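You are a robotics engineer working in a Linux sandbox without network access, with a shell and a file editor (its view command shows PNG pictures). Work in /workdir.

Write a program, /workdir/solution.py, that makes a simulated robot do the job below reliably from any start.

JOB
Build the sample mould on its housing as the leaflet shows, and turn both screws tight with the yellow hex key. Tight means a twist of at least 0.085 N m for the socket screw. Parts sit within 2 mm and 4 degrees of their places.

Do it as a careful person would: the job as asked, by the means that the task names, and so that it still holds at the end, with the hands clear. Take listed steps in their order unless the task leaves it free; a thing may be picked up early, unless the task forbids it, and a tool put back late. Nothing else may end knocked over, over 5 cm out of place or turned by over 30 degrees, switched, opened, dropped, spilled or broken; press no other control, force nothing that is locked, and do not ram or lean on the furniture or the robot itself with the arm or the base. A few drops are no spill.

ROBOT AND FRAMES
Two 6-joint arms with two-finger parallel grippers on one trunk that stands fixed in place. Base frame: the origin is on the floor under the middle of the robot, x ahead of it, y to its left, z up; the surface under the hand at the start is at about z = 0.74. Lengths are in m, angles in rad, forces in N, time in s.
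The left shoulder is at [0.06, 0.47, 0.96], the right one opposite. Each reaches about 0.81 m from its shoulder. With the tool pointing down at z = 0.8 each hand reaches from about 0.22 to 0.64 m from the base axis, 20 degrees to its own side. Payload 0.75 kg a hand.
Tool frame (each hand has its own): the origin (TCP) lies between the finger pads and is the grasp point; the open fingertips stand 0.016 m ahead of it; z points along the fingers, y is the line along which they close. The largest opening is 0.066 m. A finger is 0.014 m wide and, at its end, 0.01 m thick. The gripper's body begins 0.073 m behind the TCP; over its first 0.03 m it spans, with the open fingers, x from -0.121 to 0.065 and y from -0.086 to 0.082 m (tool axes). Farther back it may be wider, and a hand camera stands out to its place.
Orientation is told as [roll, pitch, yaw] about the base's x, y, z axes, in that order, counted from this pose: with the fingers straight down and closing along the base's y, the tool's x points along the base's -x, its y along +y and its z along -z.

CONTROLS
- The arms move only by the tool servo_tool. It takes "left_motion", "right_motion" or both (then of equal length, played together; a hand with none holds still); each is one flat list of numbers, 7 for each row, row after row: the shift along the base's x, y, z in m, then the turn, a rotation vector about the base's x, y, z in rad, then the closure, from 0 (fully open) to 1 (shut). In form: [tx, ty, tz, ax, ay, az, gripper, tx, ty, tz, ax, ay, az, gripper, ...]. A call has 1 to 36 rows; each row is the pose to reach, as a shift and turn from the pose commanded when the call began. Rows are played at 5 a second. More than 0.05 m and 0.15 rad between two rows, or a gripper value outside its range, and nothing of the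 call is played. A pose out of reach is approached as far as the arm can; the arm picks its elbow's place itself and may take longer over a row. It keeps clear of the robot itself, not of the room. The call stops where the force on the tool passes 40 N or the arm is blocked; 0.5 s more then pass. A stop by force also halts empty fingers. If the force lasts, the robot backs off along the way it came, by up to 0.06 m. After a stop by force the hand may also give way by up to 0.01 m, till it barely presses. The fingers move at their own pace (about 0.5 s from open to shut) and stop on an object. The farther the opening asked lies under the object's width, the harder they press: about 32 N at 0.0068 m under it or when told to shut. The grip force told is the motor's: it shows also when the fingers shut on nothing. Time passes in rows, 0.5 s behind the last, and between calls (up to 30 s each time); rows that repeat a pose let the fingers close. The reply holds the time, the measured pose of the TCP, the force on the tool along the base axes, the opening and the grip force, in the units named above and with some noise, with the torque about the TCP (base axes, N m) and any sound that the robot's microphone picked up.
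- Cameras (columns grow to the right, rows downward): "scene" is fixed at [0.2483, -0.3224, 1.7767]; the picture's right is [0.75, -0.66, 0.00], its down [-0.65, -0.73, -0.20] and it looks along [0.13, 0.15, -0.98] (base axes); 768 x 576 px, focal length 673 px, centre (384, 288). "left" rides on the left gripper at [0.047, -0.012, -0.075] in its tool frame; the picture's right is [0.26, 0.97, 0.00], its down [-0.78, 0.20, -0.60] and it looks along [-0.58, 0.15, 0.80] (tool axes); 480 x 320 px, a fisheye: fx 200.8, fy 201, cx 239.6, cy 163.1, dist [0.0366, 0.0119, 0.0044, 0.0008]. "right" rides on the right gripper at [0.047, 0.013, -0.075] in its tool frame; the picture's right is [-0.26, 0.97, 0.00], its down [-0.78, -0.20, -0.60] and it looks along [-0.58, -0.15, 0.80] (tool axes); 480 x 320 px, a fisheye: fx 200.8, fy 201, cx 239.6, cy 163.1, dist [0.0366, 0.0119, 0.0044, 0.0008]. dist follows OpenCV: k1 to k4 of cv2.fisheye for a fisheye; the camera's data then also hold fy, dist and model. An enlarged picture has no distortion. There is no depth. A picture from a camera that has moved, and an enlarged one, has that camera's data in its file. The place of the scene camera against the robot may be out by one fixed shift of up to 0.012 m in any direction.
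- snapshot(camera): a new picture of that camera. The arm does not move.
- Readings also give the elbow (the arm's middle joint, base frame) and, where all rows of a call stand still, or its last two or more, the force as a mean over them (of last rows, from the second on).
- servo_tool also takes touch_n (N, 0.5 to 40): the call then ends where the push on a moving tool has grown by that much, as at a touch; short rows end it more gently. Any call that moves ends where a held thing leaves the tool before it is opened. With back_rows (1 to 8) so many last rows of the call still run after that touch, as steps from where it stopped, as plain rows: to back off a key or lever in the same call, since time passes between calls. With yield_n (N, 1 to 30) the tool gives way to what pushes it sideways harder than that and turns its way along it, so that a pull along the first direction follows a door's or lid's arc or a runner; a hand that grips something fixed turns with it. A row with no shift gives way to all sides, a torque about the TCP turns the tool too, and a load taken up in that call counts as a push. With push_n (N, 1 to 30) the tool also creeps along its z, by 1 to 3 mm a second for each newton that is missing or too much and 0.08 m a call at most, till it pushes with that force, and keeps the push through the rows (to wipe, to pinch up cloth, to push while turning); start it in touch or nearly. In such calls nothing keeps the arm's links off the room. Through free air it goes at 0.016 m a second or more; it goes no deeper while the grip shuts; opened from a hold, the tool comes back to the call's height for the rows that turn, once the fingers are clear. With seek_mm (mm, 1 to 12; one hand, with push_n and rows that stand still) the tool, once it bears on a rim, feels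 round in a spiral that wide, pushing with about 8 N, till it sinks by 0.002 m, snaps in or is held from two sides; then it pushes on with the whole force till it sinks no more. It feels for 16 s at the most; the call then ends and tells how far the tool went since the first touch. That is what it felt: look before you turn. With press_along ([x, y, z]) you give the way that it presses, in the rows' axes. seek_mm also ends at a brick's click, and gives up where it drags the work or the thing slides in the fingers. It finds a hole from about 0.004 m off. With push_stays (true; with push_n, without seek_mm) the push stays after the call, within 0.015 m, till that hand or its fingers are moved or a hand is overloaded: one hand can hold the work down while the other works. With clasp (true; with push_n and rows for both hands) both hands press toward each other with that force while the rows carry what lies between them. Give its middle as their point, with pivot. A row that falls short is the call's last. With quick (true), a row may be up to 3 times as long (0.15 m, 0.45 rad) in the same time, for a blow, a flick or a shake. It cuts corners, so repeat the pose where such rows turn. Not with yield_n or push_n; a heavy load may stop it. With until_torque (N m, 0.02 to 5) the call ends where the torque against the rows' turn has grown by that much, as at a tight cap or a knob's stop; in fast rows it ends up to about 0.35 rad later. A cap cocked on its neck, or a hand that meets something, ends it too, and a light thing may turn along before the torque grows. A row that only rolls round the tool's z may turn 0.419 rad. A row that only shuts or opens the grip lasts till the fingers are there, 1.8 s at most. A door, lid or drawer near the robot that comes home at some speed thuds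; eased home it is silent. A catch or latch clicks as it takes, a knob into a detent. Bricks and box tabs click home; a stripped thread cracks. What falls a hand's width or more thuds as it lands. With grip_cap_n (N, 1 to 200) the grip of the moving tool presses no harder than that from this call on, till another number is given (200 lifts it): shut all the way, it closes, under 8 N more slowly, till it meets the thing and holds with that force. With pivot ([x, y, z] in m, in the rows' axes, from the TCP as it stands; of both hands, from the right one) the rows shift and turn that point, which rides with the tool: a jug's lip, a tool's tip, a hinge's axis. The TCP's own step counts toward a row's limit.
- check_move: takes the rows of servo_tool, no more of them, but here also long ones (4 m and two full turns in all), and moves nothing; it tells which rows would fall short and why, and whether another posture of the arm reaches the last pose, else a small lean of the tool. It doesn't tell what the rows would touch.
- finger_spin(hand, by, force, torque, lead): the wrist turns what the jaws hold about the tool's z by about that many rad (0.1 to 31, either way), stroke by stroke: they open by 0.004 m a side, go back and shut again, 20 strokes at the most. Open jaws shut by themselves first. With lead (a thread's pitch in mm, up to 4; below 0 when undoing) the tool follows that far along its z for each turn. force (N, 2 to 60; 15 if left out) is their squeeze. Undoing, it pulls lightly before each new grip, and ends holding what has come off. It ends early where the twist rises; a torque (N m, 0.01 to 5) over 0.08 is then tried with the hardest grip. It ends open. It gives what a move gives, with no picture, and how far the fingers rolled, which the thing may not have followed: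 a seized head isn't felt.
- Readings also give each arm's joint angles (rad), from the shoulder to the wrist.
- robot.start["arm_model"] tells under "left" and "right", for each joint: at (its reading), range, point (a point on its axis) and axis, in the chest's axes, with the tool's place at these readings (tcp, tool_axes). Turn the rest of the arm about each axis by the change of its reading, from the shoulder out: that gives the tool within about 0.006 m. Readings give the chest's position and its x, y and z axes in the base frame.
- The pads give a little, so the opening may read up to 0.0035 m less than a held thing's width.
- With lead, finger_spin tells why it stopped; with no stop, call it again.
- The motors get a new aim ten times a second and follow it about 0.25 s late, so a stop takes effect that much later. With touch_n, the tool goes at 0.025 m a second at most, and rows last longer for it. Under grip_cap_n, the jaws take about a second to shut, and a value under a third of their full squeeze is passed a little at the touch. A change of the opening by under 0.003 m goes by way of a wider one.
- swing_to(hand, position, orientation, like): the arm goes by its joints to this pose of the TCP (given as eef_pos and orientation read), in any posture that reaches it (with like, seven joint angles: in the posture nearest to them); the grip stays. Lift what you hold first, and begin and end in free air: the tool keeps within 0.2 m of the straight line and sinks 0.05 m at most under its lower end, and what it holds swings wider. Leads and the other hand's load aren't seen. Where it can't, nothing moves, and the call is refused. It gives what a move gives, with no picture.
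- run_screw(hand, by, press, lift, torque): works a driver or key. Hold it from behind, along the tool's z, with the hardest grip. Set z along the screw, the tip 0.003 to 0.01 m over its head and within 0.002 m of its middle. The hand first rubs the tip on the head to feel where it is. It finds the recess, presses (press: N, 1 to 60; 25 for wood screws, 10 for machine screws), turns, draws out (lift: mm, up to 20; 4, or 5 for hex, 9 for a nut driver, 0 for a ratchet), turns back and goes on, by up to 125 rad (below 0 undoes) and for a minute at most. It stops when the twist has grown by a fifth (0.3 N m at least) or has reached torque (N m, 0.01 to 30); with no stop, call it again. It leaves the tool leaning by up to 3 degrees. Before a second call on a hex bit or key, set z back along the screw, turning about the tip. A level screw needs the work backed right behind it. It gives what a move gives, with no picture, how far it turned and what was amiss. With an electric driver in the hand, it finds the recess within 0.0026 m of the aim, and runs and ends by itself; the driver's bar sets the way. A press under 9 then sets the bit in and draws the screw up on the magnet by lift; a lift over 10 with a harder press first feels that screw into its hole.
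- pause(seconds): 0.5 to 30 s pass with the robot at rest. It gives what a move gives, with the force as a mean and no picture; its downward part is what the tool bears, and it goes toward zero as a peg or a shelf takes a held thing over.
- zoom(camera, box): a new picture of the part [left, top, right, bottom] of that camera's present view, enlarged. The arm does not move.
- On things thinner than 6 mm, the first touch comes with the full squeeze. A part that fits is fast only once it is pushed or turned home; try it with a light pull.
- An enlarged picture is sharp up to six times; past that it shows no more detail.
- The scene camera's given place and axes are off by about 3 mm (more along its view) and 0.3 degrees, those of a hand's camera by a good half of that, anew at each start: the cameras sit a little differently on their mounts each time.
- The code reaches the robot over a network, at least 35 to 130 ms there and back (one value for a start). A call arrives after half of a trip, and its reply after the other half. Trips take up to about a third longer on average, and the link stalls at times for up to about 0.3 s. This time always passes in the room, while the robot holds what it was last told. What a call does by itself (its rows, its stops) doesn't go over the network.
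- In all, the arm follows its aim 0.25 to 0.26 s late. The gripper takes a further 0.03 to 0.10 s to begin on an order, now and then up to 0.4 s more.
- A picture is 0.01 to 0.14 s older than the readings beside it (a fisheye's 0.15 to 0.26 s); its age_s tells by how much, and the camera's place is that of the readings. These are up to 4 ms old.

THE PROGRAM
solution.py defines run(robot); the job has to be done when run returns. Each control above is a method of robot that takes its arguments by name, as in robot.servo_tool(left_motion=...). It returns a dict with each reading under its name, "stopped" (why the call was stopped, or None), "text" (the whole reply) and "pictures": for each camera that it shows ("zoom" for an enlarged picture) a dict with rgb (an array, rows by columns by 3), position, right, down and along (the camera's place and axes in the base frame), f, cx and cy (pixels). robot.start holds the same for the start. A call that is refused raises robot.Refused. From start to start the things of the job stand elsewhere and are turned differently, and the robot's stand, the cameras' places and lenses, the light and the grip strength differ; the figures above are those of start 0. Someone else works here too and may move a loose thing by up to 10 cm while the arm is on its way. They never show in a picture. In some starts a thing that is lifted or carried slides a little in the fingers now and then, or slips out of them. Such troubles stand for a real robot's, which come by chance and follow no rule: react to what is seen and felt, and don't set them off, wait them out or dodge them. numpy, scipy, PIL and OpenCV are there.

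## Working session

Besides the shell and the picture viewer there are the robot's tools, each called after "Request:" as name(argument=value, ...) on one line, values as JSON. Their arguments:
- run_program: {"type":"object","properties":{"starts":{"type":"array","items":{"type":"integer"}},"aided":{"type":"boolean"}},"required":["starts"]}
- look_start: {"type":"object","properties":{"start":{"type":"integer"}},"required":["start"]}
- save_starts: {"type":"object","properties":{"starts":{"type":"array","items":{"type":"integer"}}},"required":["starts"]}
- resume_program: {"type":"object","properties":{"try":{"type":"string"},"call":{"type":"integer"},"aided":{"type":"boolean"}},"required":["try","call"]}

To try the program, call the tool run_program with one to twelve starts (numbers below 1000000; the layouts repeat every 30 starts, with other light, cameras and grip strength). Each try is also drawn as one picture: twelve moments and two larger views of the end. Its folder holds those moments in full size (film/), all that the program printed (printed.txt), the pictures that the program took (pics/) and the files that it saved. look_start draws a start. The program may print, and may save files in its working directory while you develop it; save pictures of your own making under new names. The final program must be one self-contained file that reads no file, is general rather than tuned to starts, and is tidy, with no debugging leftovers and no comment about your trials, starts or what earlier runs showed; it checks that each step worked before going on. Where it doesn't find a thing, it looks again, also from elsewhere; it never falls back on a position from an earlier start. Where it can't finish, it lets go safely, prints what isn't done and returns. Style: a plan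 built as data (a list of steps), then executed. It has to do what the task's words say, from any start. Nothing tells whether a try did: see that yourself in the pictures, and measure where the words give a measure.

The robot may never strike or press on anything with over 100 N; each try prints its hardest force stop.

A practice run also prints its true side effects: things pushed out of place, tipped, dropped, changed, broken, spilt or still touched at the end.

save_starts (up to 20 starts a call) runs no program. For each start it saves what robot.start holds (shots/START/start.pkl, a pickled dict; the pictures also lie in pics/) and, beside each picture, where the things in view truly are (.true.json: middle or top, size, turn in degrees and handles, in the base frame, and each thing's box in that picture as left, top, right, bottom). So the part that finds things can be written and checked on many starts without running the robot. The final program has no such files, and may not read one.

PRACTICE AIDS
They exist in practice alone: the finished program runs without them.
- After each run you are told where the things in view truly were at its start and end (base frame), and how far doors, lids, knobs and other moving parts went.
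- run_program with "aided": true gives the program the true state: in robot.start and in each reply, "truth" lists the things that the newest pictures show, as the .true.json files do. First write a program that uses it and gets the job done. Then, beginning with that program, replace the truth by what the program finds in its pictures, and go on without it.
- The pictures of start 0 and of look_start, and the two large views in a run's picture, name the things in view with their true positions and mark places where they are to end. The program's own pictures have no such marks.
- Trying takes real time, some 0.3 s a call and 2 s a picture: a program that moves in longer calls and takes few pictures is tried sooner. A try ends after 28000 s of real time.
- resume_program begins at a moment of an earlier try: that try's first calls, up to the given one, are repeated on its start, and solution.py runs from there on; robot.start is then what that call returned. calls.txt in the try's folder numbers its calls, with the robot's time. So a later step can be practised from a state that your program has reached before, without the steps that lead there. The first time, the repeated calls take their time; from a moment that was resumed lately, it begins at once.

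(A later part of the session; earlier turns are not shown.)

```bash
cd /workdir && cat src/m_screws.py src/w_plan.py
```

```text
# ---------------------------------------------------------------- turning the screws

HEADINGS = np.arange(72) * 5 * DEG
KEY_SEAT = Seat('key', 0, 4, (45,), 0.3)
PITCH = 1 * MM
SEATED_FOOT = 5.2 * MM
PRESS = 5.0
TWIST = 0.3


def widest_sweep(cell, arm, grip, screw):
    """The first and last heading of the longest clockwise stroke that the arm can give the key on this screw."""
    head = carry(screw.T, UP * 0.02)
    tools = np.array([[cell.housing.world @ flat(head + UP * lift, -angle) @ grip for angle in HEADINGS]
                      for lift in (-0.008, 0.008)])
    obstacles, q = cell.obstacles(), arm.chain.postures(tools[0])
    hand, best = hand_shape(16, arm.sign), (0, 0, 0)
    costs = strain(arm, tools).max(0)
    for k in np.flatnonzero(costs < 9):
        if obstacles.room([(hand, tools[0, k])], 0.015) < 0.015:
            costs[k] = np.inf
    for limit in (4.5, 9):
        linked = (np.maximum(costs, np.roll(costs, -1)) < limit) & (np.abs(np.roll(q, -1, 0) - q).max(1) < 0.45)
        for first in range(len(linked)):
            count = np.argmin(np.roll(linked, -first))
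            best = max(best, (count, -HEADINGS[first], -HEADINGS[first] - count * HEADINGS[1]))
        if best[0] >= 16:
            break
    return best[1:]


class Driving:
    """Turns one screw down with the held key, stroke by stroke. Places are in mm, in the housing's axes."""

    def __init__(self, cell, arm, screw):
        self.cell, self.arm, self.key, self.screw = cell, arm, arm.held, screw
        self.first, self.last = widest_sweep(cell, arm, inv(self.key.T), screw)
        self.angle, self.held_at = self.first, self.key.T

    @property
    def head(self):
        return carry(self.screw.T, UP * 0.02) / MM

    @property
    def tip(self):
        """Where the key's tip is, from the middle of the head's top."""
        return (inv(self.cell.housing.world) @ self.key.world)[:3, 3] / MM - self.head

    @property
    def turns_left(self):
        return (self.screw.T[2, 3] - self.cell.all_of('bush')[0].T[2, 3] - SEATED_FOOT) / PITCH

    def aim(self, height, angle=None):
        place = flat((self.head + UP * height) * MM, self.angle if angle is None else angle)
        return self.cell.housing.world @ place @ inv(self.key.T)

    def postures(self, heights, angles):
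        path = [self.arm.joints_for(self.aim(height, angle)) for height, angle in np.broadcast(heights, angles)]
        if any(q is None for q in path):
            raise Trouble('the screw is out of reach')
        return path

    def sweep(self, angle, height, stride, **stops):
        angles = np.linspace(self.angle, angle, int(abs(angle - self.angle) / stride) + 2)
        try:
            self.arm.follow(self.postures(height, angles[1:]), **stops)
        finally:
            roll = np.array(self.postures(height, angles))
            near = angles[np.abs(roll - self.arm.q).sum(1).argmin()]
            self.angle = near + wrap(yaw_of(inv(self.cell.housing.world) @ self.key.world) - near)

    def measure(self):
        cell = self.cell
        cell.belief.loosen(self.screw, spread_of((0.15, 0.15, 0.3), (0.3, 0.3, 0)))
        points = carry(cell.housing.world, (self.head + box_corners((-30, 30), (-25, 25), (-25, 35))) * MM)
        cell.watch(self.arm, [t for t in cell.things if t is self.key or cell.housing in t.lineage()], points, [self.key])
        if norm(gap(self.held_at, self.key.T)[3:]) > 0.2 or norm(
                carry(self.key.T, UP * 0.096) - carry(self.held_at, UP * 0.096)) > 0.008:
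            raise Trouble('the key has slid in the fingers')

    def sink(self):
        """Set the tip on the middle of the head; did it get there?"""
        for count in range(16):
            height, astray = self.tip[2], norm(self.tip[:2]) - 0.3 - 0.04 * count
            if height < 0.8 and astray < 0.5 or height < -1:
                break
            if height > 6:
                self.arm.step_to(self.postures(3, self.angle)[0], free=False)
            else:
                step = min(2.5 + 0.2 * count, height + 1 - 1.5 * astray)
                self.arm.creep(self.aim(height - step), self.key.T[:3, 3])
        return norm(self.tip[:2]) < 2 and self.tip[2] < 2.5

    def turn(self, angle, stride, twist):
        """Press and turn towards this heading; did the twist stop it?"""
        before, self.arm.press = self.angle, PRESS
        try:
            self.sweep(angle, max(self.tip[2] - 1, -4), stride, until_torque=twist)
            return False
        except Stopped:
            return True
        finally:
            self.arm.press = 0.0
            self.screw.T = shifted(self.screw.T, -UP * PITCH * np.clip(self.turns_left, 0, (before - self.angle) / (2 * np.pi)))

    def lift(self):
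        for height in (7, 8, 10, 12):
            self.arm.rest()
            self.arm.follow(self.postures([(self.tip[2] + height) / 2, height, height], self.angle))
            if self.tip[2] > 4:
                return
        raise Trouble('the key does not come out of the screw')

    def approach(self):
        cell, arm = self.cell, self.arm
        cell.travel(arm, self.aim(15))
        marks = carry(cell.housing.world, (self.head + box_corners((-6, 6), (-6, 6), (1,))) * MM)
        cell.post_helper(arm, marks, [self.aim(0, angle) for angle in np.linspace(self.first, self.last, 8)])
        self.measure()
        arm.glide(self.aim(6), 0.006)

    def run(self):
        """Tight is a screw whose head is seen to be down, and that twice stops the key that sits in it."""
        self.approach()
        self.measure()
        for _ in range(int(12 * 2 * np.pi / (self.first - self.last)) + 8):
            held = self.sink() and self.turn(self.last, 0.11, TWIST) and self.tip[2] < -1.5
            self.state('turned', held)
            if held:
                self.arm.rest()
                self.state('rested')
                held = self.turn(self.angle - 0.35, 0.03, TWIST)
                self.state('again', held)
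            self.lift()
            self.sweep(self.first, 7, 0.13)
            self.measure()
            self.state('measured')
            if held and self.turns_left < 0.6:
                return
        raise Trouble('the screw does not get tight')


class Fitter(Builder):
    """Works with the key."""

    def screws(self):
        return sorted((screw for screw in self.all_of('screw') if screw.parent is self.housing), key=lambda s: s.T[0, 3])

    def take_key(self):
        """Take the key from its stand with the grip that gives the longest strokes."""
        key, stand = self.all_of('key')[0], self.all_of('key stand')[0]
        source = Station(self.arms, 'key', key.world, self.obstacles([key], 0), 0.056, (16, 8))
        options = []
        for choice in range(len(source.least)):
            arm, grip = self.arms[choice // len(source.grips)], source.grips[choice % len(source.grips)]
            stop = source.stop_for(choice)
            if stop:
                span = min(np.ptp(widest_sweep(self, arm, grip.T, screw)) for screw in self.screws())
                options.append((span - 0.03 * source.least[choice], span, choice, source.hop(choice, stop, stop, 0)))
        if not options or max(options)[1] < 55 * DEG:
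            raise Trouble('no grip on the key reaches the screws')
        self.key_home = flat(UP * KEY_SEAT.z * MM, yaw_of(inv(stand.world) @ key.world))
        self.pick(key, max(options)[-1])

    def tighten(self, number):
        if self.all_of('key')[0].parent not in self.arms:
            self.take_key()
        Driving(self, self.all_of('key')[0].parent, self.screws()[number]).run()

    def return_key(self):
        key = self.all_of('key')[0]
        if key.parent in self.arms:
            hop = key.parent.hop
            insertion = Insertion(self, hop, KEY_SEAT, self.key_home)
            insertion.approach()
            insertion.run()
            self.inspect(hop.arm, key)

    def put_back(self, arm, look):
        if arm.held.kind != 'key':
            return super().put_back(arm, look)
        self.withdraw(arm)
        self.return_key()

    def clear_hands(self):
        for arm in sorted(self.arms, key=lambda arm: arm.held is None):
            self.free_hand(arm)

    def recover(self):
        """After trouble: shun the last pose a little, free the hands and find the things anew."""
        if self.errand:
            self.errand[0].mishaps.append(self.errand[1])
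        self.clear_hands()
        self.look_into_seat()
        self.survey()
        if self.stocked:
            self.take_stock()


# ---------------------------------------------------------------- the plan

Step = namedtuple('Step', 'title action arguments')
GOES = 5

PLAN = [
    Step('survey the table', Fitter.survey, ()),
    Step('get to know the left arm', Fitter.calibrate, ('left',)),
    Step('get to know the right arm', Fitter.calibrate, ('right',)),
    Step('find every part', Fitter.take_stock, ()),
    Step('mount the ejector plate', Fitter.mount, (Seat('ejector plate', 0, 16, (104,), 0.8),)),
    Step('stand the first ejector pin', Fitter.mount, (Seat('pin', -13, 20.5, (26,), 0.2),)),
    Step('stand the second ejector pin', Fitter.mount, (Seat('pin', 13, 20.5, (26,), 0.2),)),
    Step('mount the retainer plate', Fitter.mount, (Seat('retainer plate', 0, 26, (104, 91), 0.8),)),
    Step('mount the first return spring', Fitter.mount, (Seat('spring', -38, 36, (104,), 0.8),)),
    Step('mount the second return spring', Fitter.mount, (Seat('spring', 38, 36, (104,), 0.8),)),
    Step('mount the core plate', Fitter.mount, (Seat('core plate', 0, 66, (104, 91), 0.8),)),
    Step('set the core insert in', Fitter.mount, (Seat('insert', 0, 78, (91, 86), 0.3),)),
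    Step('mount the cavity plate', Fitter.mount, (Seat('cavity plate', 0, 86, (104, 94), 0.8),)),
    Step('set the sprue bush in', Fitter.mount, (Seat('bush', 0, 94.5, (106,), 0.2),)),
    Step('set the first screw in', Fitter.mount, (Seat('screw', -18, 106, (113.7,), 0.3),)),
    Step('set the second screw in', Fitter.mount, (Seat('screw', 18, 106, (113.7,), 0.3),)),
    Step('tighten the first screw', Fitter.tighten, (0,)),
    Step('tighten the second screw', Fitter.tighten, (1,)),
    Step('put the key back', Fitter.return_key, ()),
    Step('take the hands away', Fitter.clear_hands, ()),
]


def carry_out(fitter, step):
    """Try a step; after trouble, recover and try again. Did it work?"""
    for go in range(GOES):
        try:
            if go:
                fitter.recover()
            step.action(fitter, *step.arguments)
            return True
        except (Trouble, fitter.robot.Refused) as trouble:
            print(f'Trouble at "{step.title}": {trouble}')
    return False


def run(robot):
    fitter = Fitter(robot)
    for number, step in enumerate(PLAN):
        if not carry_out(fitter, step):
            with suppress(Trouble, robot.Refused):
                fitter.clear_hands()
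            print('Not done:', '; '.join(left.title for left in PLAN[number:]))
            return
    print('The mould is built and both screws are tight.')
```

```bash
cd /workdir && cat src/a_kin.py src/b_shape.py src/d_things.py src/e_belief.py
```

```text
from collections import namedtuple
from contextlib import suppress
from functools import cached_property, lru_cache
from itertools import groupby, product

import cv2
import numpy as np
from scipy.linalg import block_diag
from scipy.spatial import ConvexHull
from scipy.spatial.transform import Rotation

# ---------------------------------------------------------------- rigid motions

UP = np.array([0.0, 0.0, 1.0])
TOOL_DOWN = np.diag([-1.0, 1.0, -1.0])
MM = 0.001
DEG = np.pi / 180


def rot(vector):
    return cv2.Rodrigues(np.asarray(vector, float).reshape(3, 1))[0]


def rotvec(matrix):
    return Rotation.from_matrix(matrix[:3, :3]).as_rotvec()


def pose(position=(0, 0, 0), axes=None):
    T = np.eye(4)
    T[:3, 3] = position
    if axes is not None:
        T[:3, :3] = axes
    return T


def flat(position, yaw):
    return pose(position, rot(UP * yaw))


def inv(T):
    return pose(-T[:3, :3].T @ T[:3, 3], T[:3, :3].T)


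def carry(T, points):
    return np.asarray(points, float) @ T[:3, :3].T + T[:3, 3]


def shifted(T, shift):
    return pose(T[:3, 3] + shift, T[:3, :3])


def turned(T, vector, about):
    R = rot(vector)
    return pose(about + R @ (T[:3, 3] - about), R @ T[:3, :3])


def between(A, B, share):
    turn = rotvec(B[:3, :3] @ A[:3, :3].T)
    return pose(A[:3, 3] + share * (B[:3, 3] - A[:3, 3]), rot(turn * share) @ A[:3, :3])


def gap(A, B):
    """The shift and the turn that lead from A to B, as one vector of six."""
    return np.r_[B[:3, 3] - A[:3, 3], rotvec(B[:3, :3] @ A[:3, :3].T)]


def nudged(T, step):
    return pose(T[:3, 3] + step[:3], rot(step[3:]) @ T[:3, :3])


def norm(v):
    return float(np.linalg.norm(v))


def unit(v):
    return np.asarray(v, float) / max(norm(v), 1e-12)


def wrap(angle, period=2 * np.pi):
    return (angle + period / 2) % period - period / 2


def yaw_of(T):
    return np.arctan2(T[1, 0], T[0, 0])


def tilt_of(T):
    return np.arccos(np.clip(T[2, 2], -1, 1))


def heading(angle):
    return np.array([np.cos(angle), np.sin(angle), 0.0])


# ---------------------------------------------------------------- kinematics

class Chain:
    """Forward and inverse kinematics of one arm, built from the robot's arm model."""

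    REAL = [0, 1, 3, 4, 5, 6]

    def __init__(self, model, chest):
        points = np.array(model['point'])[self.REAL] + chest
        self.limits = np.array(model['range'])[self.REAL]
        self.sign = np.sign(model['axis'][0][2])
        self.shoulder = points[1]
        self.upper = norm(points[2] - points[1])
        self.fore = norm(points[4] - points[2])
        self.hand = norm(np.array(model['tcp']) + chest - points[4])
        arm = points[2] - points[1]
        outward = heading(self.sign * model['at'][0])
        self.crook = np.arctan2(arm @ outward, arm[2]) - model['at'][1]

    def frames(self, q):
        """The tool's pose and, for each joint, a point on its axis and the axis."""
        R1 = rot(UP * self.sign * q[0])
        side = R1[:, 1]
        elbow = self.shoulder + self.upper * (rot(side * (q[1] + self.crook)) @ UP)
        R3 = R1 @ rot([0, q[1] + q[2], 0])
        wrist = elbow + self.fore * R3[:, 2]
        R4 = R3 @ rot([0, 0, self.sign * q[3]])
        R5 = R4 @ rot([0, q[4], 0])
        R6 = R5 @ rot([0, 0, self.sign * q[5]])
        points = np.array([self.shoulder, self.shoulder, elbow, wrist, wrist, wrist])
        axes = np.array([UP * self.sign, side, side, self.sign * R3[:, 2], R4[:, 1], self.sign * R5[:, 2]])
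        return pose(wrist + self.hand * R6[:, 2], R6), points, axes

    def fk(self, q):
        return self.frames(q)[0]

    def jacobian(self, q, point=(0, 0, 0)):
        T, points, axes = self.frames(q)
        return np.vstack([np.cross(axes, carry(T, point) - points).T, axes.T])

    def postures(self, poses):
        """Joint angles with the elbow up and the wrist unflipped, for any array of poses; NaN beyond reach."""
        d = np.moveaxis(poses[..., :3, 3] - self.hand * poses[..., :3, 2] - self.shoulder, -1, 0)
        cosine = ((d ** 2).sum(0) - self.upper ** 2 - self.fore ** 2) / (2 * self.upper * self.fore)
        bend = np.arccos(np.where(np.abs(cosine) < 1, cosine, np.nan))
        swing = np.arctan2(d[1], d[0])
        lean = np.arctan2(np.hypot(d[0], d[1]), d[2]) - np.arctan2(
            self.fore * np.sin(bend), self.upper + self.fore * cosine)
        x, y, z = np.moveaxis(poses[..., :3, :3], (-2, -1), (0, 1))
        x, y = np.cos(swing) * x + np.sin(swing) * y, np.cos(swing) * y - np.sin(swing) * x
        x, z = np.cos(lean + bend) * x - np.sin(lean + bend) * z, np.sin(lean + bend) * x + np.cos(lean + bend) * z
        return np.stack([self.sign * swing, lean - self.crook, bend + self.crook, self.sign * np.arctan2(y[2], x[2]),
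                         np.arccos(np.clip(z[2], -1, 1)), self.sign * np.arctan2(z[1], -z[0])], -1)

    def ik(self, T):
        q = self.postures(T)
        return None if np.isnan(q).any() else q

    def room(self, q):
        """How far the nearest joint is from its end."""
        return np.minimum(q - self.limits[:, 0], self.limits[:, 1] - q).min(-1)


# ---------------------------------------------------------------- shapes

class Solid:
    """A convex body, kept as the planes of its faces."""

    def __init__(self, corners):
        self.corners = np.asarray(corners, float)
        self.planes = np.unique(np.round(ConvexHull(self.corners).equations, 7), axis=0)
        self.middle = (self.corners.min(0) + self.corners.max(0)) / 2
        self.radius = np.linalg.norm(self.corners - self.middle, axis=1).max()

    def skeleton(self, step):
        """Points along the edges."""
        hull = ConvexHull(self.corners)
        points = [self.corners[hull.vertices]]
        for k, others in enumerate(hull.neighbors):
            for n in others[others > k]:
                a, b = self.corners[np.intersect1d(hull.simplices[k], hull.simplices[n])]
                if hull.equations[k, :3] @ hull.equations[n, :3] < 0.999 and norm(b - a) > step:
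                    points.append(np.linspace(a, b, int(norm(b - a) / step) + 2)[1:-1])
        return np.vstack(points)

    def outside(self, point):
        return (self.planes[:, :3] @ point + self.planes[:, 3]).max()

    def hides(self, eye, points, grown):
        at_eye = self.planes[:, :3] @ eye + self.planes[:, 3] - grown
        rate = (points - eye) @ self.planes[:, :3].T
        with np.errstate(divide='ignore', invalid='ignore'):
            t = -at_eye / rate
        enter = np.where(rate < 0, t, 0).max(1)
        leave = np.where(rate > 0, t, 1).min(1)
        return np.maximum(enter, 0) < np.minimum(leave, 1)


def box_corners(xs, ys, zs):
    return np.array([[x, y, z] for x in xs for y in ys for z in zs], float)


class Shape:
    """The visible edges of a thing and the solids that it fills. Sizes are given in mm."""

    def __init__(self, grain=6):
        self.lines, self.rings, self.flanks, self.lumps, self.solids = [], [], [], [], []
        self.grain = grain * MM

    def solid(self, corners):
        self.solids.append(Solid(np.asarray(corners, float) * MM))
        return self

    def outline(self, corners, closed=True):
        corners = np.asarray(corners, float) * MM
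        ends = np.roll(corners, -1, 0) if closed else corners[1:]
        self.lines += list(zip(corners, ends))
        return self

    def rectangle(self, xs, ys, z):
        return self.outline([(xs[0], ys[0], z), (xs[1], ys[0], z), (xs[1], ys[1], z), (xs[0], ys[1], z)])

    def block(self, xs, ys, zs, filled=True):
        for z in zs:
            self.rectangle(xs, ys, z)
        for x in xs:
            for y in ys:
                self.outline([(x, y, zs[0]), (x, y, zs[1])], closed=False)
        return self.solid(box_corners(xs, ys, zs)) if filled else self

    def ring(self, x, y, z, diameter):
        self.rings.append((np.array([x, y, z]) * MM, diameter / 2 * MM))
        return self

    def rod(self, x, y, zs, diameter, top=None, rims=(True, True)):
        """An upright cylinder or, with another diameter at its top, a cone."""
        widths = (diameter, top or diameter)
        self.flanks.append([(np.array([x, y, z]) * MM, d / 2 * MM) for z, d in zip(zs, widths)])
        for z, d, rim in zip(zs, widths, rims):
            if rim:
                self.ring(x, y, z, d)
        angles = np.arange(12) * np.pi / 6
        return self.solid([(x + d / 2 * np.cos(a), y + d / 2 * np.sin(a), z)
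                           for z, d in zip(zs, widths) for a in angles])

    def lump(self, middle, half, radius):
        """A block with rounded edges, of which only the outline is seen."""
        ways = [unit(way) for way in box_corners(*[(0, 1)] * 3)[1:]]
        signs = box_corners(*[(-1, 1)] * 3)
        self.lumps.append(np.vstack([middle + signs * (np.subtract(half, radius) + radius * way) for way in ways]) * MM)
        return self.solid(middle + signs * np.subtract(half, 0.33 * radius))

    def join(self, other, at):
        at = np.asarray(at) * MM
        self.lines += [(a + at, b + at) for a, b in other.lines]
        self.rings += [(middle + at, radius) for middle, radius in other.rings]
        self.flanks += [[(middle + at, radius) for middle, radius in flank] for flank in other.flanks]
        self.lumps += [corners + at for corners in other.lumps]
        self.solids += [Solid(solid.corners + at) for solid in other.solids]
        return self

    @cached_property
    def corners(self):
        points = np.vstack([solid.corners for solid in self.solids])
        return points[ConvexHull(points).vertices]

    @cached_property
    def middle(self):
        return (self.corners.min(0) + self.corners.max(0)) / 2

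    @cached_property
    def radius(self):
        return np.linalg.norm(self.corners - self.middle, axis=1).max()

    @cached_property
    def inner(self):
        """Points inside the largest solid."""
        solid = max(self.solids, key=lambda solid: np.prod(np.ptp(solid.corners, axis=0)))
        return 0.7 * solid.corners + 0.3 * solid.middle

    @cached_property
    def skeleton(self):
        return np.vstack([solid.skeleton(max(self.grain, solid.radius / 8)) for solid in self.solids])

    @cached_property
    def planes(self):
        most = max(len(solid.planes) for solid in self.solids)
        return np.stack([np.resize(solid.planes, (most, 4)) for solid in self.solids], 1)

    def distance(self, points, within):
        """How near the nearest of the points comes, up to a limit; below zero inside."""
        points = points[((points - self.middle) ** 2).sum(1) < (self.radius + within) ** 2]
        if not len(points):
            return within
        return min(within, (self.planes[..., :3] @ points.T + self.planes[..., 3:]).max(0).min())

    def edge_points(self, eye, step):
        """Points on the edges as seen from the eye, their directions and the number of each one's edge."""
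        lines = list(self.lines)
        for (low, r_low), (high, r_high) in self.flanks:
            away = max(norm((eye - low)[:2]), 1e-9)
            height = (eye - low)[2] / (high - low)[2]
            cosine = (r_low + (r_high - r_low) * height) / away
            if abs(cosine) < 0.9:
                for side in (-1, 1):
                    out = heading(np.arctan2(eye[1] - low[1], eye[0] - low[0]) + side * np.arccos(cosine))
                    lines.append((low + r_low * out, high + r_high * out))
        for corners in self.lumps:
            ahead = unit(corners.mean(0) - eye)
            across = (corners - eye) @ np.linalg.svd(ahead[None])[2][1:].T
            loop = corners[ConvexHull(across / np.maximum((corners - eye) @ ahead, MM)[:, None]).vertices]
            lines += list(zip(loop, np.roll(loop, -1, 0)))
        points, directions = [], []
        for a, b in lines:
            count = int(np.clip(norm(b - a) / step, 1, 80))
            points.append(a + (np.arange(count)[:, None] + 0.5) / count * (b - a))
            directions.append(np.tile(unit(b - a), (count, 1)))
        for middle, radius in self.rings:
            count = 2 * int(np.clip(2 * np.pi * radius / step, 5, 24))
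            angles = np.arange(count) * 2 * np.pi / count
            cos, sin, zero = np.cos(angles), np.sin(angles), np.zeros(count)
            points.append(middle + radius * np.c_[cos, sin, zero])
            directions.append(np.c_[-sin, cos, zero])
        numbers = np.repeat(np.arange(len(points)), [len(p) for p in points])
        return np.vstack(points), np.vstack(directions), numbers


class Node:
    """A pose, relative to a parent if there is one."""

    def __init__(self, T, parent=None, shape=None):
        self.T, self.parent, self.shape = T, parent, shape

    @property
    def world(self):
        return self.T if self.parent is None else self.parent.world @ self.T

    def lineage(self):
        return [self] + ([] if self.parent is None else self.parent.lineage())

    def sensitivity(self):
        """How the pose, in its own axes, changes with the numbers that the belief keeps for it."""
        return np.eye(6)

    def correct(self, step):
        self.T = self.T @ pose(step[:3], rot(step[3:]))


def spread_of(shift_mm, turn_deg, axes=np.eye(3)):
    """The covariance of a pose that may be off by so much along and about these axes."""
    sizes = np.r_[np.ones(3) * shift_mm * MM, np.ones(3) * turn_deg * DEG]
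    both = block_diag(axes, axes)
    return both @ np.diag(sizes ** 2 + 1e-12) @ both.T


class Thing(Node):
    def __init__(self, kind, T):
        super().__init__(T, shape=SHAPES[kind])
        self.kind, self.fixed = kind, kind in FURNITURE

    @property
    def middle(self):
        return carry(self.world, self.shape.middle)

    @property
    def corners(self):
        return carry(self.world, self.shape.corners)


class Obstacles:
    """Bodies to keep clear of, and the table."""

    def __init__(self, bodies, table=TABLE):
        self.bodies, self.table = [(shape, T, inv(T)) for shape, T in bodies], table
        corners = [carry(T, shape.corners) for shape, T in bodies]
        self.low = np.array([c.min(0) for c in corners]).reshape(-1, 3)
        self.high = np.array([c.max(0) for c in corners]).reshape(-1, 3)

    def room(self, bodies, within):
        """How near these bodies come to an obstacle, up to a limit."""
        for shape, T in bodies:
            corners, back = carry(T, shape.corners), inv(T)
            low, high = corners.min(0), corners.max(0)
            within = min(within, low[2] - self.table)
            reach = max(within, 0)
            for k in np.flatnonzero(((self.low < high + reach) & (self.high > low - reach)).all(1)):
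                other, place, other_back = self.bodies[k]
                within = min(within, other.distance(carry(other_back @ T, shape.skeleton), reach),
                             shape.distance(carry(back @ place, other.skeleton), reach))
        return within


# ---------------------------------------------------------------- what is known, and how well

class Belief:
    """The joint covariance of all poses and of the arms' errors: an extended Kalman filter."""

    def __init__(self):
        self.P = np.zeros((0, 0))
        self.slots = {}

    def enter(self, node, spread):
        """Start afresh with this node."""
        if node not in self.slots:
            self.slots[node] = slice(len(self.P), len(self.P) + len(spread))
            self.P = block_diag(self.P, spread)
        self.fade(node, np.zeros(len(spread)), spread)

    def loosen(self, node, spread):
        self.fade(node, np.ones(len(spread)), spread)

    def fade(self, node, kept, spread):
        slot = self.slots[node]
        self.P[slot] *= kept[:, None]
        self.P[:, slot] *= kept
        self.P[slot, slot] += spread

    def sensitivity(self, nodes):
        G = np.zeros((6 * len(nodes), len(self.P)))
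        for k, node in enumerate(nodes):
            G[6 * k:6 * k + 6, self.slots[node]] = node.sensitivity()
        return G

    def spread(self, nodes):
        G = self.sensitivity(nodes)
        return G @ self.P @ G.T + 1e-12 * np.eye(len(G))

    def fit(self, views, things, blockers=()):
        nodes = [n for node in list(things) + [view.node for view in views] for n in node.lineage()]
        free = [node for node in dict.fromkeys(nodes) if node in self.slots]
        return Fit(views, things, free, self.spread(free), blockers)

    def absorb(self, fit):
        """Take over a fit's result, and what follows from it for everything else."""
        offset = fit.offset()
        fit.undo()
        gain = np.linalg.solve(fit.prior, self.sensitivity(fit.free) @ self.P).T
        self.P -= gain @ (fit.prior - fit.covariance) @ gain.T
        self.P = (self.P + self.P.T) / 2
        for node, slot in self.slots.items():
            node.correct(gain[slot] @ offset)
```

```bash
cd /workdir && cat src/d_models.py src/e_search.py
```

```text
# ---------------------------------------------------------------- the things of the job, in mm

TABLE = 0.74


def plate_shape(half_length, height, holes):
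    shape = Shape().block((-half_length, half_length), (-25, 25), (0, height))
    for x, diameter in holes:
        for side in {x, -x}:
            shape.ring(side, 0, height, diameter)
    return shape


def core_plate_shape():
    shape = Shape().block((-70, 70), (-25, 25), (0, 20), filled=False)
    shape.block((-23.5, 23.5), (-16.5, 16.5), (12, 20), filled=False)
    shape.solid(box_corners((-70, 70), (-25, 25), (0, 12)))
    for side in (-1, 1):
        shape.solid(box_corners((side * 23.5, side * 70), (-25, 25), (0, 20)))
        shape.solid(box_corners((-70, 70), (side * 16.5, side * 25), (0, 20)))
        shape.ring(side * 38, 0, 20, 11).ring(side * 13, 0, 12, 7)
    return shape


def insert_shape():
    shape = Shape().block((-23, 23), (-16, 16), (0, 16))
    for side in (-1, 1):
        shape.rectangle((side * 6, side * 20), (-11, 11), 16).ring(side * 13, 0, 14.5, 7)
    shape.solids = [Solid(box_corners((-23, 23), (-16, 16), (0, 14.4)) * MM)]
    for side in (-1, 1):
        shape.solid(box_corners((-23, 23), (side * 11, side * 16), (0, 16)))
        shape.solid(box_corners((side * 20, side * 23), (-16, 16), (0, 16)))
    return shape


def bush_shape():
    shape = Shape().rod(0, 0, (0, 11.5), 12).block((-27, 27), (-13, 13), (11.5, 19.2)).rod(0, 0, (19.2, 25.7), 18)
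    return shape.ring(18, 0, 19.2, 7.4).ring(-18, 0, 19.2, 7.4)


def housing_shape():
    shape = Shape().block((-99.7, 99.7), (-44.6, 44.6), (0, 15.7))
    for side in (-1, 1):
        shape.block((side * 52.3, side * 69.9), (-24.7, 24.7), (15.7, 66))
        shape.rod(side * 38, 0, (15.7, 99.5), 9.8, rims=(True, False))
        shape.rod(side * 38, 0, (99.5, 103.7), 9.8, top=5.5, rims=(False, True))
        for y in (-36, 36):
            shape.ring(side * 91, y, 18, 4).ring(side * 91, y, 17, 8)
    return shape


def pin_rack_shape():
    shape = Shape().block((-70, 70), (-16, 16), (0, 11.9))
    for x in (16, 58):
        shape.rod(x, 0, (11.9, 23), 8.7)
    return shape.ring(-55, 0, 11.9, 11).ring(-18, 0, 11.9, 11)


def screw_rack_shape():
    shape = Shape().block((-85, 85), (-16, 16), (0, 19.9))
    return shape.ring(-45, 0, 19.9, 13).ring(20, 0, 19.9, 7).ring(65, 0, 19.9, 7)


def leaflet_shape():
    def on_page(across, up):
        return across, -97 + 0.5 * up, 1 + 0.866 * up

    shape = Shape(20).outline([on_page(-208.5, 3), on_page(208.5, 3), on_page(208.5, 302), on_page(-208.5, 302)])
    for across in (-199.5, -100, 0, 100, 199.5):
        shape.outline([on_page(across, 10), on_page(across, 271)], closed=False)
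    for up in (10, 97, 184, 271):
        shape.outline([on_page(-199.5, up), on_page(199.5, up)], closed=False)
    return shape.solid([corner for x in (-210, 210) for corner in (on_page(x, 0), on_page(x, 305), (x, 97, 0))])


SHAPES = {
    'ejector plate': plate_shape(50, 10, [(38, 11), (13, 11)]),
    'retainer plate': plate_shape(50, 10, [(38, 11), (13, 7)]),
    'core plate': core_plate_shape(),
    'cavity plate': plate_shape(70, 20, [(38, 11), (18, 6.5), (0, 13)]),
    'insert': insert_shape(),
    'bush': bush_shape(),
    'pin': Shape().rod(0, 0, (0, 5), 10).rod(0, 0, (5, 70.3), 6, rims=(True, False)).ring(0, 0, 71, 4.6),
    'spring': Shape().rod(0, 0, (0, 29), 19.6).ring(0, 0, 29, 11.7).ring(0, 0, 0, 11.7),
    'screw': Shape().rod(0, 0, (0, 14), 5.8, rims=(True, False)).rod(0, 0, (14, 19.7), 10).ring(0, 0, 20, 6.3),
    'key': Shape().rod(0, 0, (0, 84), 5.4, rims=(True, False)).lump((0, 0, 94), (36, 8, 10), 4),
    'housing': housing_shape(),
    'pin rack': pin_rack_shape(),
    'screw rack': screw_rack_shape(),
    'leaflet': leaflet_shape(),
    'key stand': Shape().block((-18, 18), (-18, 18), (0, 45)).ring(0, 0, 45, 7.4),
}

WEIGHTS = {'core plate': 3.3, 'cavity plate': 3.3, 'ejector plate': 1.2, 'retainer plate': 1.2, 'insert': 0.6}

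FINGER_SECTIONS = [(15, -2, 8.5, 0, 2.5), (-35, -22, 26, 4, 24), (-52, -25, 31, 5, 27), (-73, -22, 27, 6, 27)]
FINGER_EDGES = [[(7.5, -0.17, 15), (-0.9, -0.17, 15)], [(-2.5, 0.15, 12.2), (-15.7, 3.84, -20)],
                [(8.4, 4, 13), (13.05, 13.56, -10)]]
PAD = ((-7, 7), (0, 10), (-73, 16))
HAND_BLOCKS = [((-20, 24), (-82, 82), (-105, -73)), ((-38, 32), (-82, 82), (-112, -90)),
               ((-40, 20), (-22, 22), (-140, -100)), ((-121, -62), (-26, 26), (-142, -93)),
               ((-70, -35), (-20, 20), (-138, -110)), ((-33, 33), (-33, 33), (-230, -135))]


@lru_cache(None)
def hand_shape(opening, camera_side, padded=True):
    """The gripper at this opening. The fingers fill more room than the pictures show."""
    shape = Shape(5)
    for side in (-1, 1):
        shape.solid([(x, side * (opening / 2 + y), z) for z, back, front, inner, outer in FINGER_SECTIONS
                     for x in (back, front) for y in (inner, outer)])
        if padded:
            shape.solid((box_corners(*PAD) + [0, opening / 2, 0]) * [1, side, 1])
    for block in HAND_BLOCKS:
        shape.solid(box_corners(*block))
    return shape.solid(box_corners((22, 65), (-14 * camera_side - 12, -14 * camera_side + 12), (-95, -71)))


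def fingertip_shape(opening):
    shape = Shape()
    for side, edge in product((-1, 1), FINGER_EDGES):
        shape.outline((np.array(edge) + [0, opening / 2, 0]) * [1, side, 1], closed=False)
    return shape


PLATFORM = Shape(30).solid(box_corners((-300, 193), (-610, 610), (700, 846)))
LINK_SHAPE = Shape(30).solid(box_corners((-45, 45), (-45, 45), (-20, 300)))


# ---------------------------------------------------------------- searching a picture for things

# How many there are, their hue in degrees (or 'dark' or 'grey'), their turns of symmetry, and whether they tip over.
Sort = namedtuple('Sort', 'count colour folds tips')
SORTS = {
    'leaflet': Sort(1, 'white', 1, False), 'housing': Sort(1, 'grey', 2, False), 'pin rack': Sort(1, 'dark', 1, False),
    'screw rack': Sort(1, 'dark', 1, False), 'key stand': Sort(1, 'dark', 2, False),
    'cavity plate': Sort(1, -149, 2, False), 'retainer plate': Sort(1, 6, 2, False), 'ejector plate': Sort(1, 140, 2, False),
    'core plate': Sort(1, 'grey', 2, False), 'key': Sort(1, 54, 2, True), 'insert': Sort(1, 38, 2, False),
    'bush': Sort(1, 'grey', 2, True), 'spring': Sort(2, 53, 12, True), 'pin': Sort(2, 'grey', 12, True),
    'screw': Sort(2, 'grey', 12, True),
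}
FURNITURE = ('leaflet', 'housing', 'pin rack', 'screw rack', 'key stand')
BERTHS = {'pin': ('pin rack', [(-55, 0, 4), (-18, 0, 4)]), 'key': ('key stand', [(0, 0, 4)])}


@lru_cache(None)
def laden(kind):
    """A thing's shape; a rack's with all that belongs in it."""
    shape = Shape().join(SHAPES[kind], (0, 0, 0))
    for guest, (rack, places) in BERTHS.items():
        for place in places if rack == kind else ():
            shape.join(SHAPES[guest], place)
    return shape


@lru_cache(None)
def attitudes_of(kind):
    """The ways in which a thing rests on a level surface, upright first."""
    shape, sort = SHAPES[kind], SORTS[kind]
    planes = ConvexHull(shape.corners).equations
    heights = -(planes[:, :3] @ shape.middle + planes[:, 3])
    attitudes = [np.eye(4)]
    for normal, height in zip(planes[:, :3], heights) if sort.tips else ():
        stable = height < 0.022 and (planes[:, :3] @ normal * height <= heights + 1e-6).all()
        if stable and (normal[2] < 0.9 or kind in ('bush', 'screw')) and all(abs(normal[2] + T[2, 2]) > 0.06 for T in attitudes):
            R = Rotation.align_vectors([-UP], [normal])[0].as_matrix()
            attitudes.append(pose(UP * height - R @ shape.middle, R))
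    return attitudes


class Search:
    """Tries a thing's edges and colour at the likely spots that a view shows, and fits the best guesses."""

    def __init__(self, view, area):
        self.view, self.area = view, area
        self.eye = view.node.world[:3, 3]
        spots = self.grid(0.01)
        pixels, depths = view.project(spots)
        self.coarse = view.part(pixels.min(0) - 0.15 * view.f, pixels.max(0) + 0.15 * view.f,
                                min(1.0, 1400 * np.median(depths) / view.f))
        self.scale = self.coarse.f / np.median(depths)
        table = np.median(self.coarse.colours(self.coarse.project(spots[view.clear(spots, [])])[0]), 0)
        red, green, blue = np.moveaxis(np.log((self.coarse.smooth + 10) / (table + 10)), -1, 0)
        self.tint, self.light = red - (green + blue) / 2 + 0.866j * (green - blue), (red + green + blue) / 3
        self.busy = oriented_edges(self.coarse.smooth, 10).max(0)

    def grid(self, step, margin=0.0):
        (x0, x1), (y0, y1) = self.area
        spots = np.stack(np.meshgrid(np.arange(x0, x1, step), np.arange(y0, y1, step), TABLE), -1).reshape(-1, 3)
        pixels, depths = self.view.project(spots)
        return spots[self.view.inside(pixels, -margin * self.view.f / np.maximum(depths, 0.1)[:, None]) & (depths > 0.05)]

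    def lookup(self, image, pixels):
        at = np.clip(pixels + 0.5, 0, self.coarse.size - 1).astype(np.int32)
        return image[at[..., 1], at[..., 0]]

    def likeness(self, colour):
        """How well each pixel has this colour."""
        strength = np.abs(self.tint)
        if isinstance(colour, str):
            shade = {'dark': -self.light / 0.35, 'white': 1 + self.light / 0.1, 'grey': 1}[colour]
            return np.clip(2 - strength / 0.15, 0, 1) * np.clip(shade, 0, 1)
        astray = np.abs(wrap(np.angle(self.tint) - colour * DEG)) / DEG
        return np.clip(strength / 0.25, 0, 1) * np.clip(2 - astray / 10, 0, 1)

    def cover(self, bodies, grown):
        """The pixels that these bodies fill, grown by so many metres."""
        filled = np.zeros(self.coarse.size[::-1], np.uint8)
        for shape, T in bodies:
            for solid in shape.solids:
                pixels, depths = self.coarse.project(carry(T, solid.corners))
                if depths.min() > 0.005:
                    outline = cv2.convexHull(pixels.astype(np.int32))
                    cv2.fillConvexPoly(filled, outline, 1)
                    cv2.polylines(filled, [outline], True, 1, max(1, int(2 * grown * self.scale)))
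        return filled

    def shifted_pixels(self, points, shifts):
        R = self.coarse.node.world[:3, :3]
        local = ((points - self.eye) @ R).astype(np.float32) + (shifts @ R).astype(np.float32)[:, None]
        return np.float32(self.coarse.centre) + np.float32(self.coarse.f) * local[..., :2] / local[..., 2:]

    def promising(self, kind, spots, evidence):
        """The spots at which this evidence gathers to about the thing's size."""
        if SHAPES[kind].radius > 0.1:
            return spots
        reach = 2 * int(0.8 * SHAPES[kind].radius * self.scale) + 1
        blob = cv2.blur(evidence, (reach, reach)) - 0.8 * cv2.blur(evidence, (2 * reach + 1, 2 * reach + 1))
        blob = self.lookup(blob, self.coarse.project(spots + SHAPES[kind].middle * UP)[0])
        best = np.argsort(-blob)[:1500]
        return spots[best[blob[best] > 0.15 * blob.max(initial=0)]]

    def lots(self, kind, known, step, free, likeness):
        """Where a thing may stand: each lot of spots with its attitudes, the pixels that count, and a doubt."""
        attitudes, everywhere = attitudes_of(kind), np.ones_like(free)
        rack, places = BERTHS.get(kind, (None, None))
        for thing in known:
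            if thing.kind == rack:
                yield carry(thing.world, np.array(places) * MM), attitudes[:1], everywhere, -0.2
        coloured = SORTS[kind].colour != 'grey'
        spots, evidence = self.grid(step, SHAPES[kind].radius / 2), likeness * (1 if coloured else self.busy)
        yield self.promising(kind, spots, evidence * free), attitudes, free, 0.0
        tops = [np.zeros((0, 3))]
        for thing in known if kind not in FURNITURE and SHAPES[kind].radius < 0.04 else ():
            for solid in thing.shape.solids if 0.05 < thing.shape.radius < 0.2 and thing.kind != 'key' else ():
                local = carry(inv(thing.world), spots) * [1, 1, 0] + UP * solid.corners[:, 2].max()
                local = local[np.linalg.norm((local - solid.middle)[:, :2], axis=1) < solid.radius]
                tops.append(carry(thing.world, local[(local @ solid.planes[:, :3].T + solid.planes[:, 3]).max(1) < 1e-4]))
        yield self.promising(kind, np.vstack(tops), evidence), attitudes, everywhere, 0.1 if coloured else 0.35

    def guesses(self, kind, spots, attitudes, counted, likeness, step):
        """The thing at these spots, in these attitudes and at every heading; the likeliest first."""
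        shape, found = laden(kind), []
        blur = int(np.clip(round(0.7 * step * self.scale), 2, 12))
        cells = np.floor((self.coarse.project(spots)[0] - self.coarse.centre) / self.coarse.f / 0.3) @ [1, 100]
        for attitude in attitudes:
            folds = SORTS[kind].folds if abs(attitude[2, 2]) > 0.99 else 1
            count = 1 if folds == 12 else int(np.clip(np.pi * shape.radius / step, 12, 90) / folds)
            for yaw, cell in product(np.arange(count) * 2 * np.pi / folds / count, np.unique(cells)):
                here = spots[cells == cell]
                probe = Node(flat(np.median(here, 0), yaw) @ attitude, shape=shape)
                if kind == 'leaflet' and probe.T[0, 1] < 0.7:
                    continue
                shifts = here - np.median(here, 0)
                trace = Trace(self.coarse, probe, [probe], [], max(4, shape.radius * self.scale / 5), whole=True)
                pixels = self.shifted_pixels(trace.points, shifts)
                edges = self.coarse.straight_evidence(blur, trace.directions, pixels)
                weights = self.lookup(counted, pixels) * self.coarse.inside(pixels)
                tint = self.lookup(likeness, self.shifted_pixels(carry(probe.T, shape.inner), shifts)).mean(1)
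                scores = ((edges - 0.1) * weights).sum(1) / (len(trace.points) + 1) + 0.3 * tint
                found += [(scores[k], shifted(probe.T, shifts[k])) for k in np.argsort(-scores)[:12]]
        return [T for _, T in sorted(found, key=lambda guess: -guess[0])]

    def appraise(self, probe, known, step, free, likeness):
        """Fit one guess. Its worth grows with its edges and its colour, and falls with clutter round it."""
        tipped, back = tilt_of(probe.T) > 0.05, probe.T[:3, :3].T
        spread = spread_of((step / MM, step / MM, 0.1 + tipped), (0.1 + 4 * tipped, 0.1 + 4 * tipped,
                                                                 min(step / probe.shape.radius / DEG, 12)), back)
        view = self.view.around(probe.corners, 3 * step * self.view.f / norm(probe.middle - self.eye))
        if probe.kind == 'leaflet':
            view = self.coarse
        fit = Fit([view], [probe], [probe], spread, known).run(200)
        body = [(probe.shape, probe.T)]
        inner = carry(probe.T, probe.shape.inner)
        if any(t.shape.distance(carry(inv(t.world), np.vstack([inner, probe.middle])), MM) < -2 * MM for t in known
               if t.kind != BERTHS.get(probe.kind, [None])[0]):
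            return -1.0
        seen, whole = Trace(view, probe, [probe] + known, [], 3), Trace(view, probe, [probe], [], 3, whole=True)
        edges = view.straight_evidence(1, seen.directions, seen.pixels).sum()
        edges /= np.sqrt((len(seen.pixels) + 10) * (len(whole.pixels) + 10))
        halo = (self.cover(body, 0.008) > self.cover(body, 0.003)) & (free > 0)
        clutter = 1.5 * self.busy[halo].sum() / (halo.sum() + 50)
        if not isinstance(SORTS[probe.kind].colour, str):
            rim = (self.cover(body, 0.005) > self.cover(body, 0.001)) & (free > 0)
            clutter += likeness[rim].sum() / (rim.sum() + 50)
        tint = self.lookup(likeness, self.coarse.project(inner)[0]).mean()
        return edges + 0.3 * (tint - 1) - clutter + 0.5 * fit.quality()

    def find(self, kind, known):
        """Guesses at one more thing of this kind, each with its worth."""
        step = np.clip(laden(kind).radius / 7, 0.002, 0.012)
        free = 1 - self.cover([(t.shape, t.world) for t in known] + self.view.screens, 0.002)
        likeness, options = self.likeness(SORTS[kind].colour), []
        for spots, attitudes, counted, doubt in self.lots(kind, known, step, free, likeness):
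            tried = []
            for T in self.guesses(kind, spots, attitudes, counted, likeness, step):
                probe = Thing(kind, T)
                probe.shape = laden(kind)
                facing = T[:2, 0] if SORTS[kind].folds == 1 else T[:2, 2]
                outline = np.r_[probe.corners.min(0), probe.corners.max(0), 0.1 * T[2, 2], probe.shape.radius * facing]
                if all(np.abs(outline - other).max() > 2 * step for other in tried):
                    tried.append(outline)
                    worth = self.appraise(probe, known, step, counted if doubt > 0 else free, likeness)
                    options.append((worth - doubt - 0.06 * tilt_of(T), probe.T))
                if len(tried) >= 5 + 2 * len(attitudes):
                    break
        return options
```

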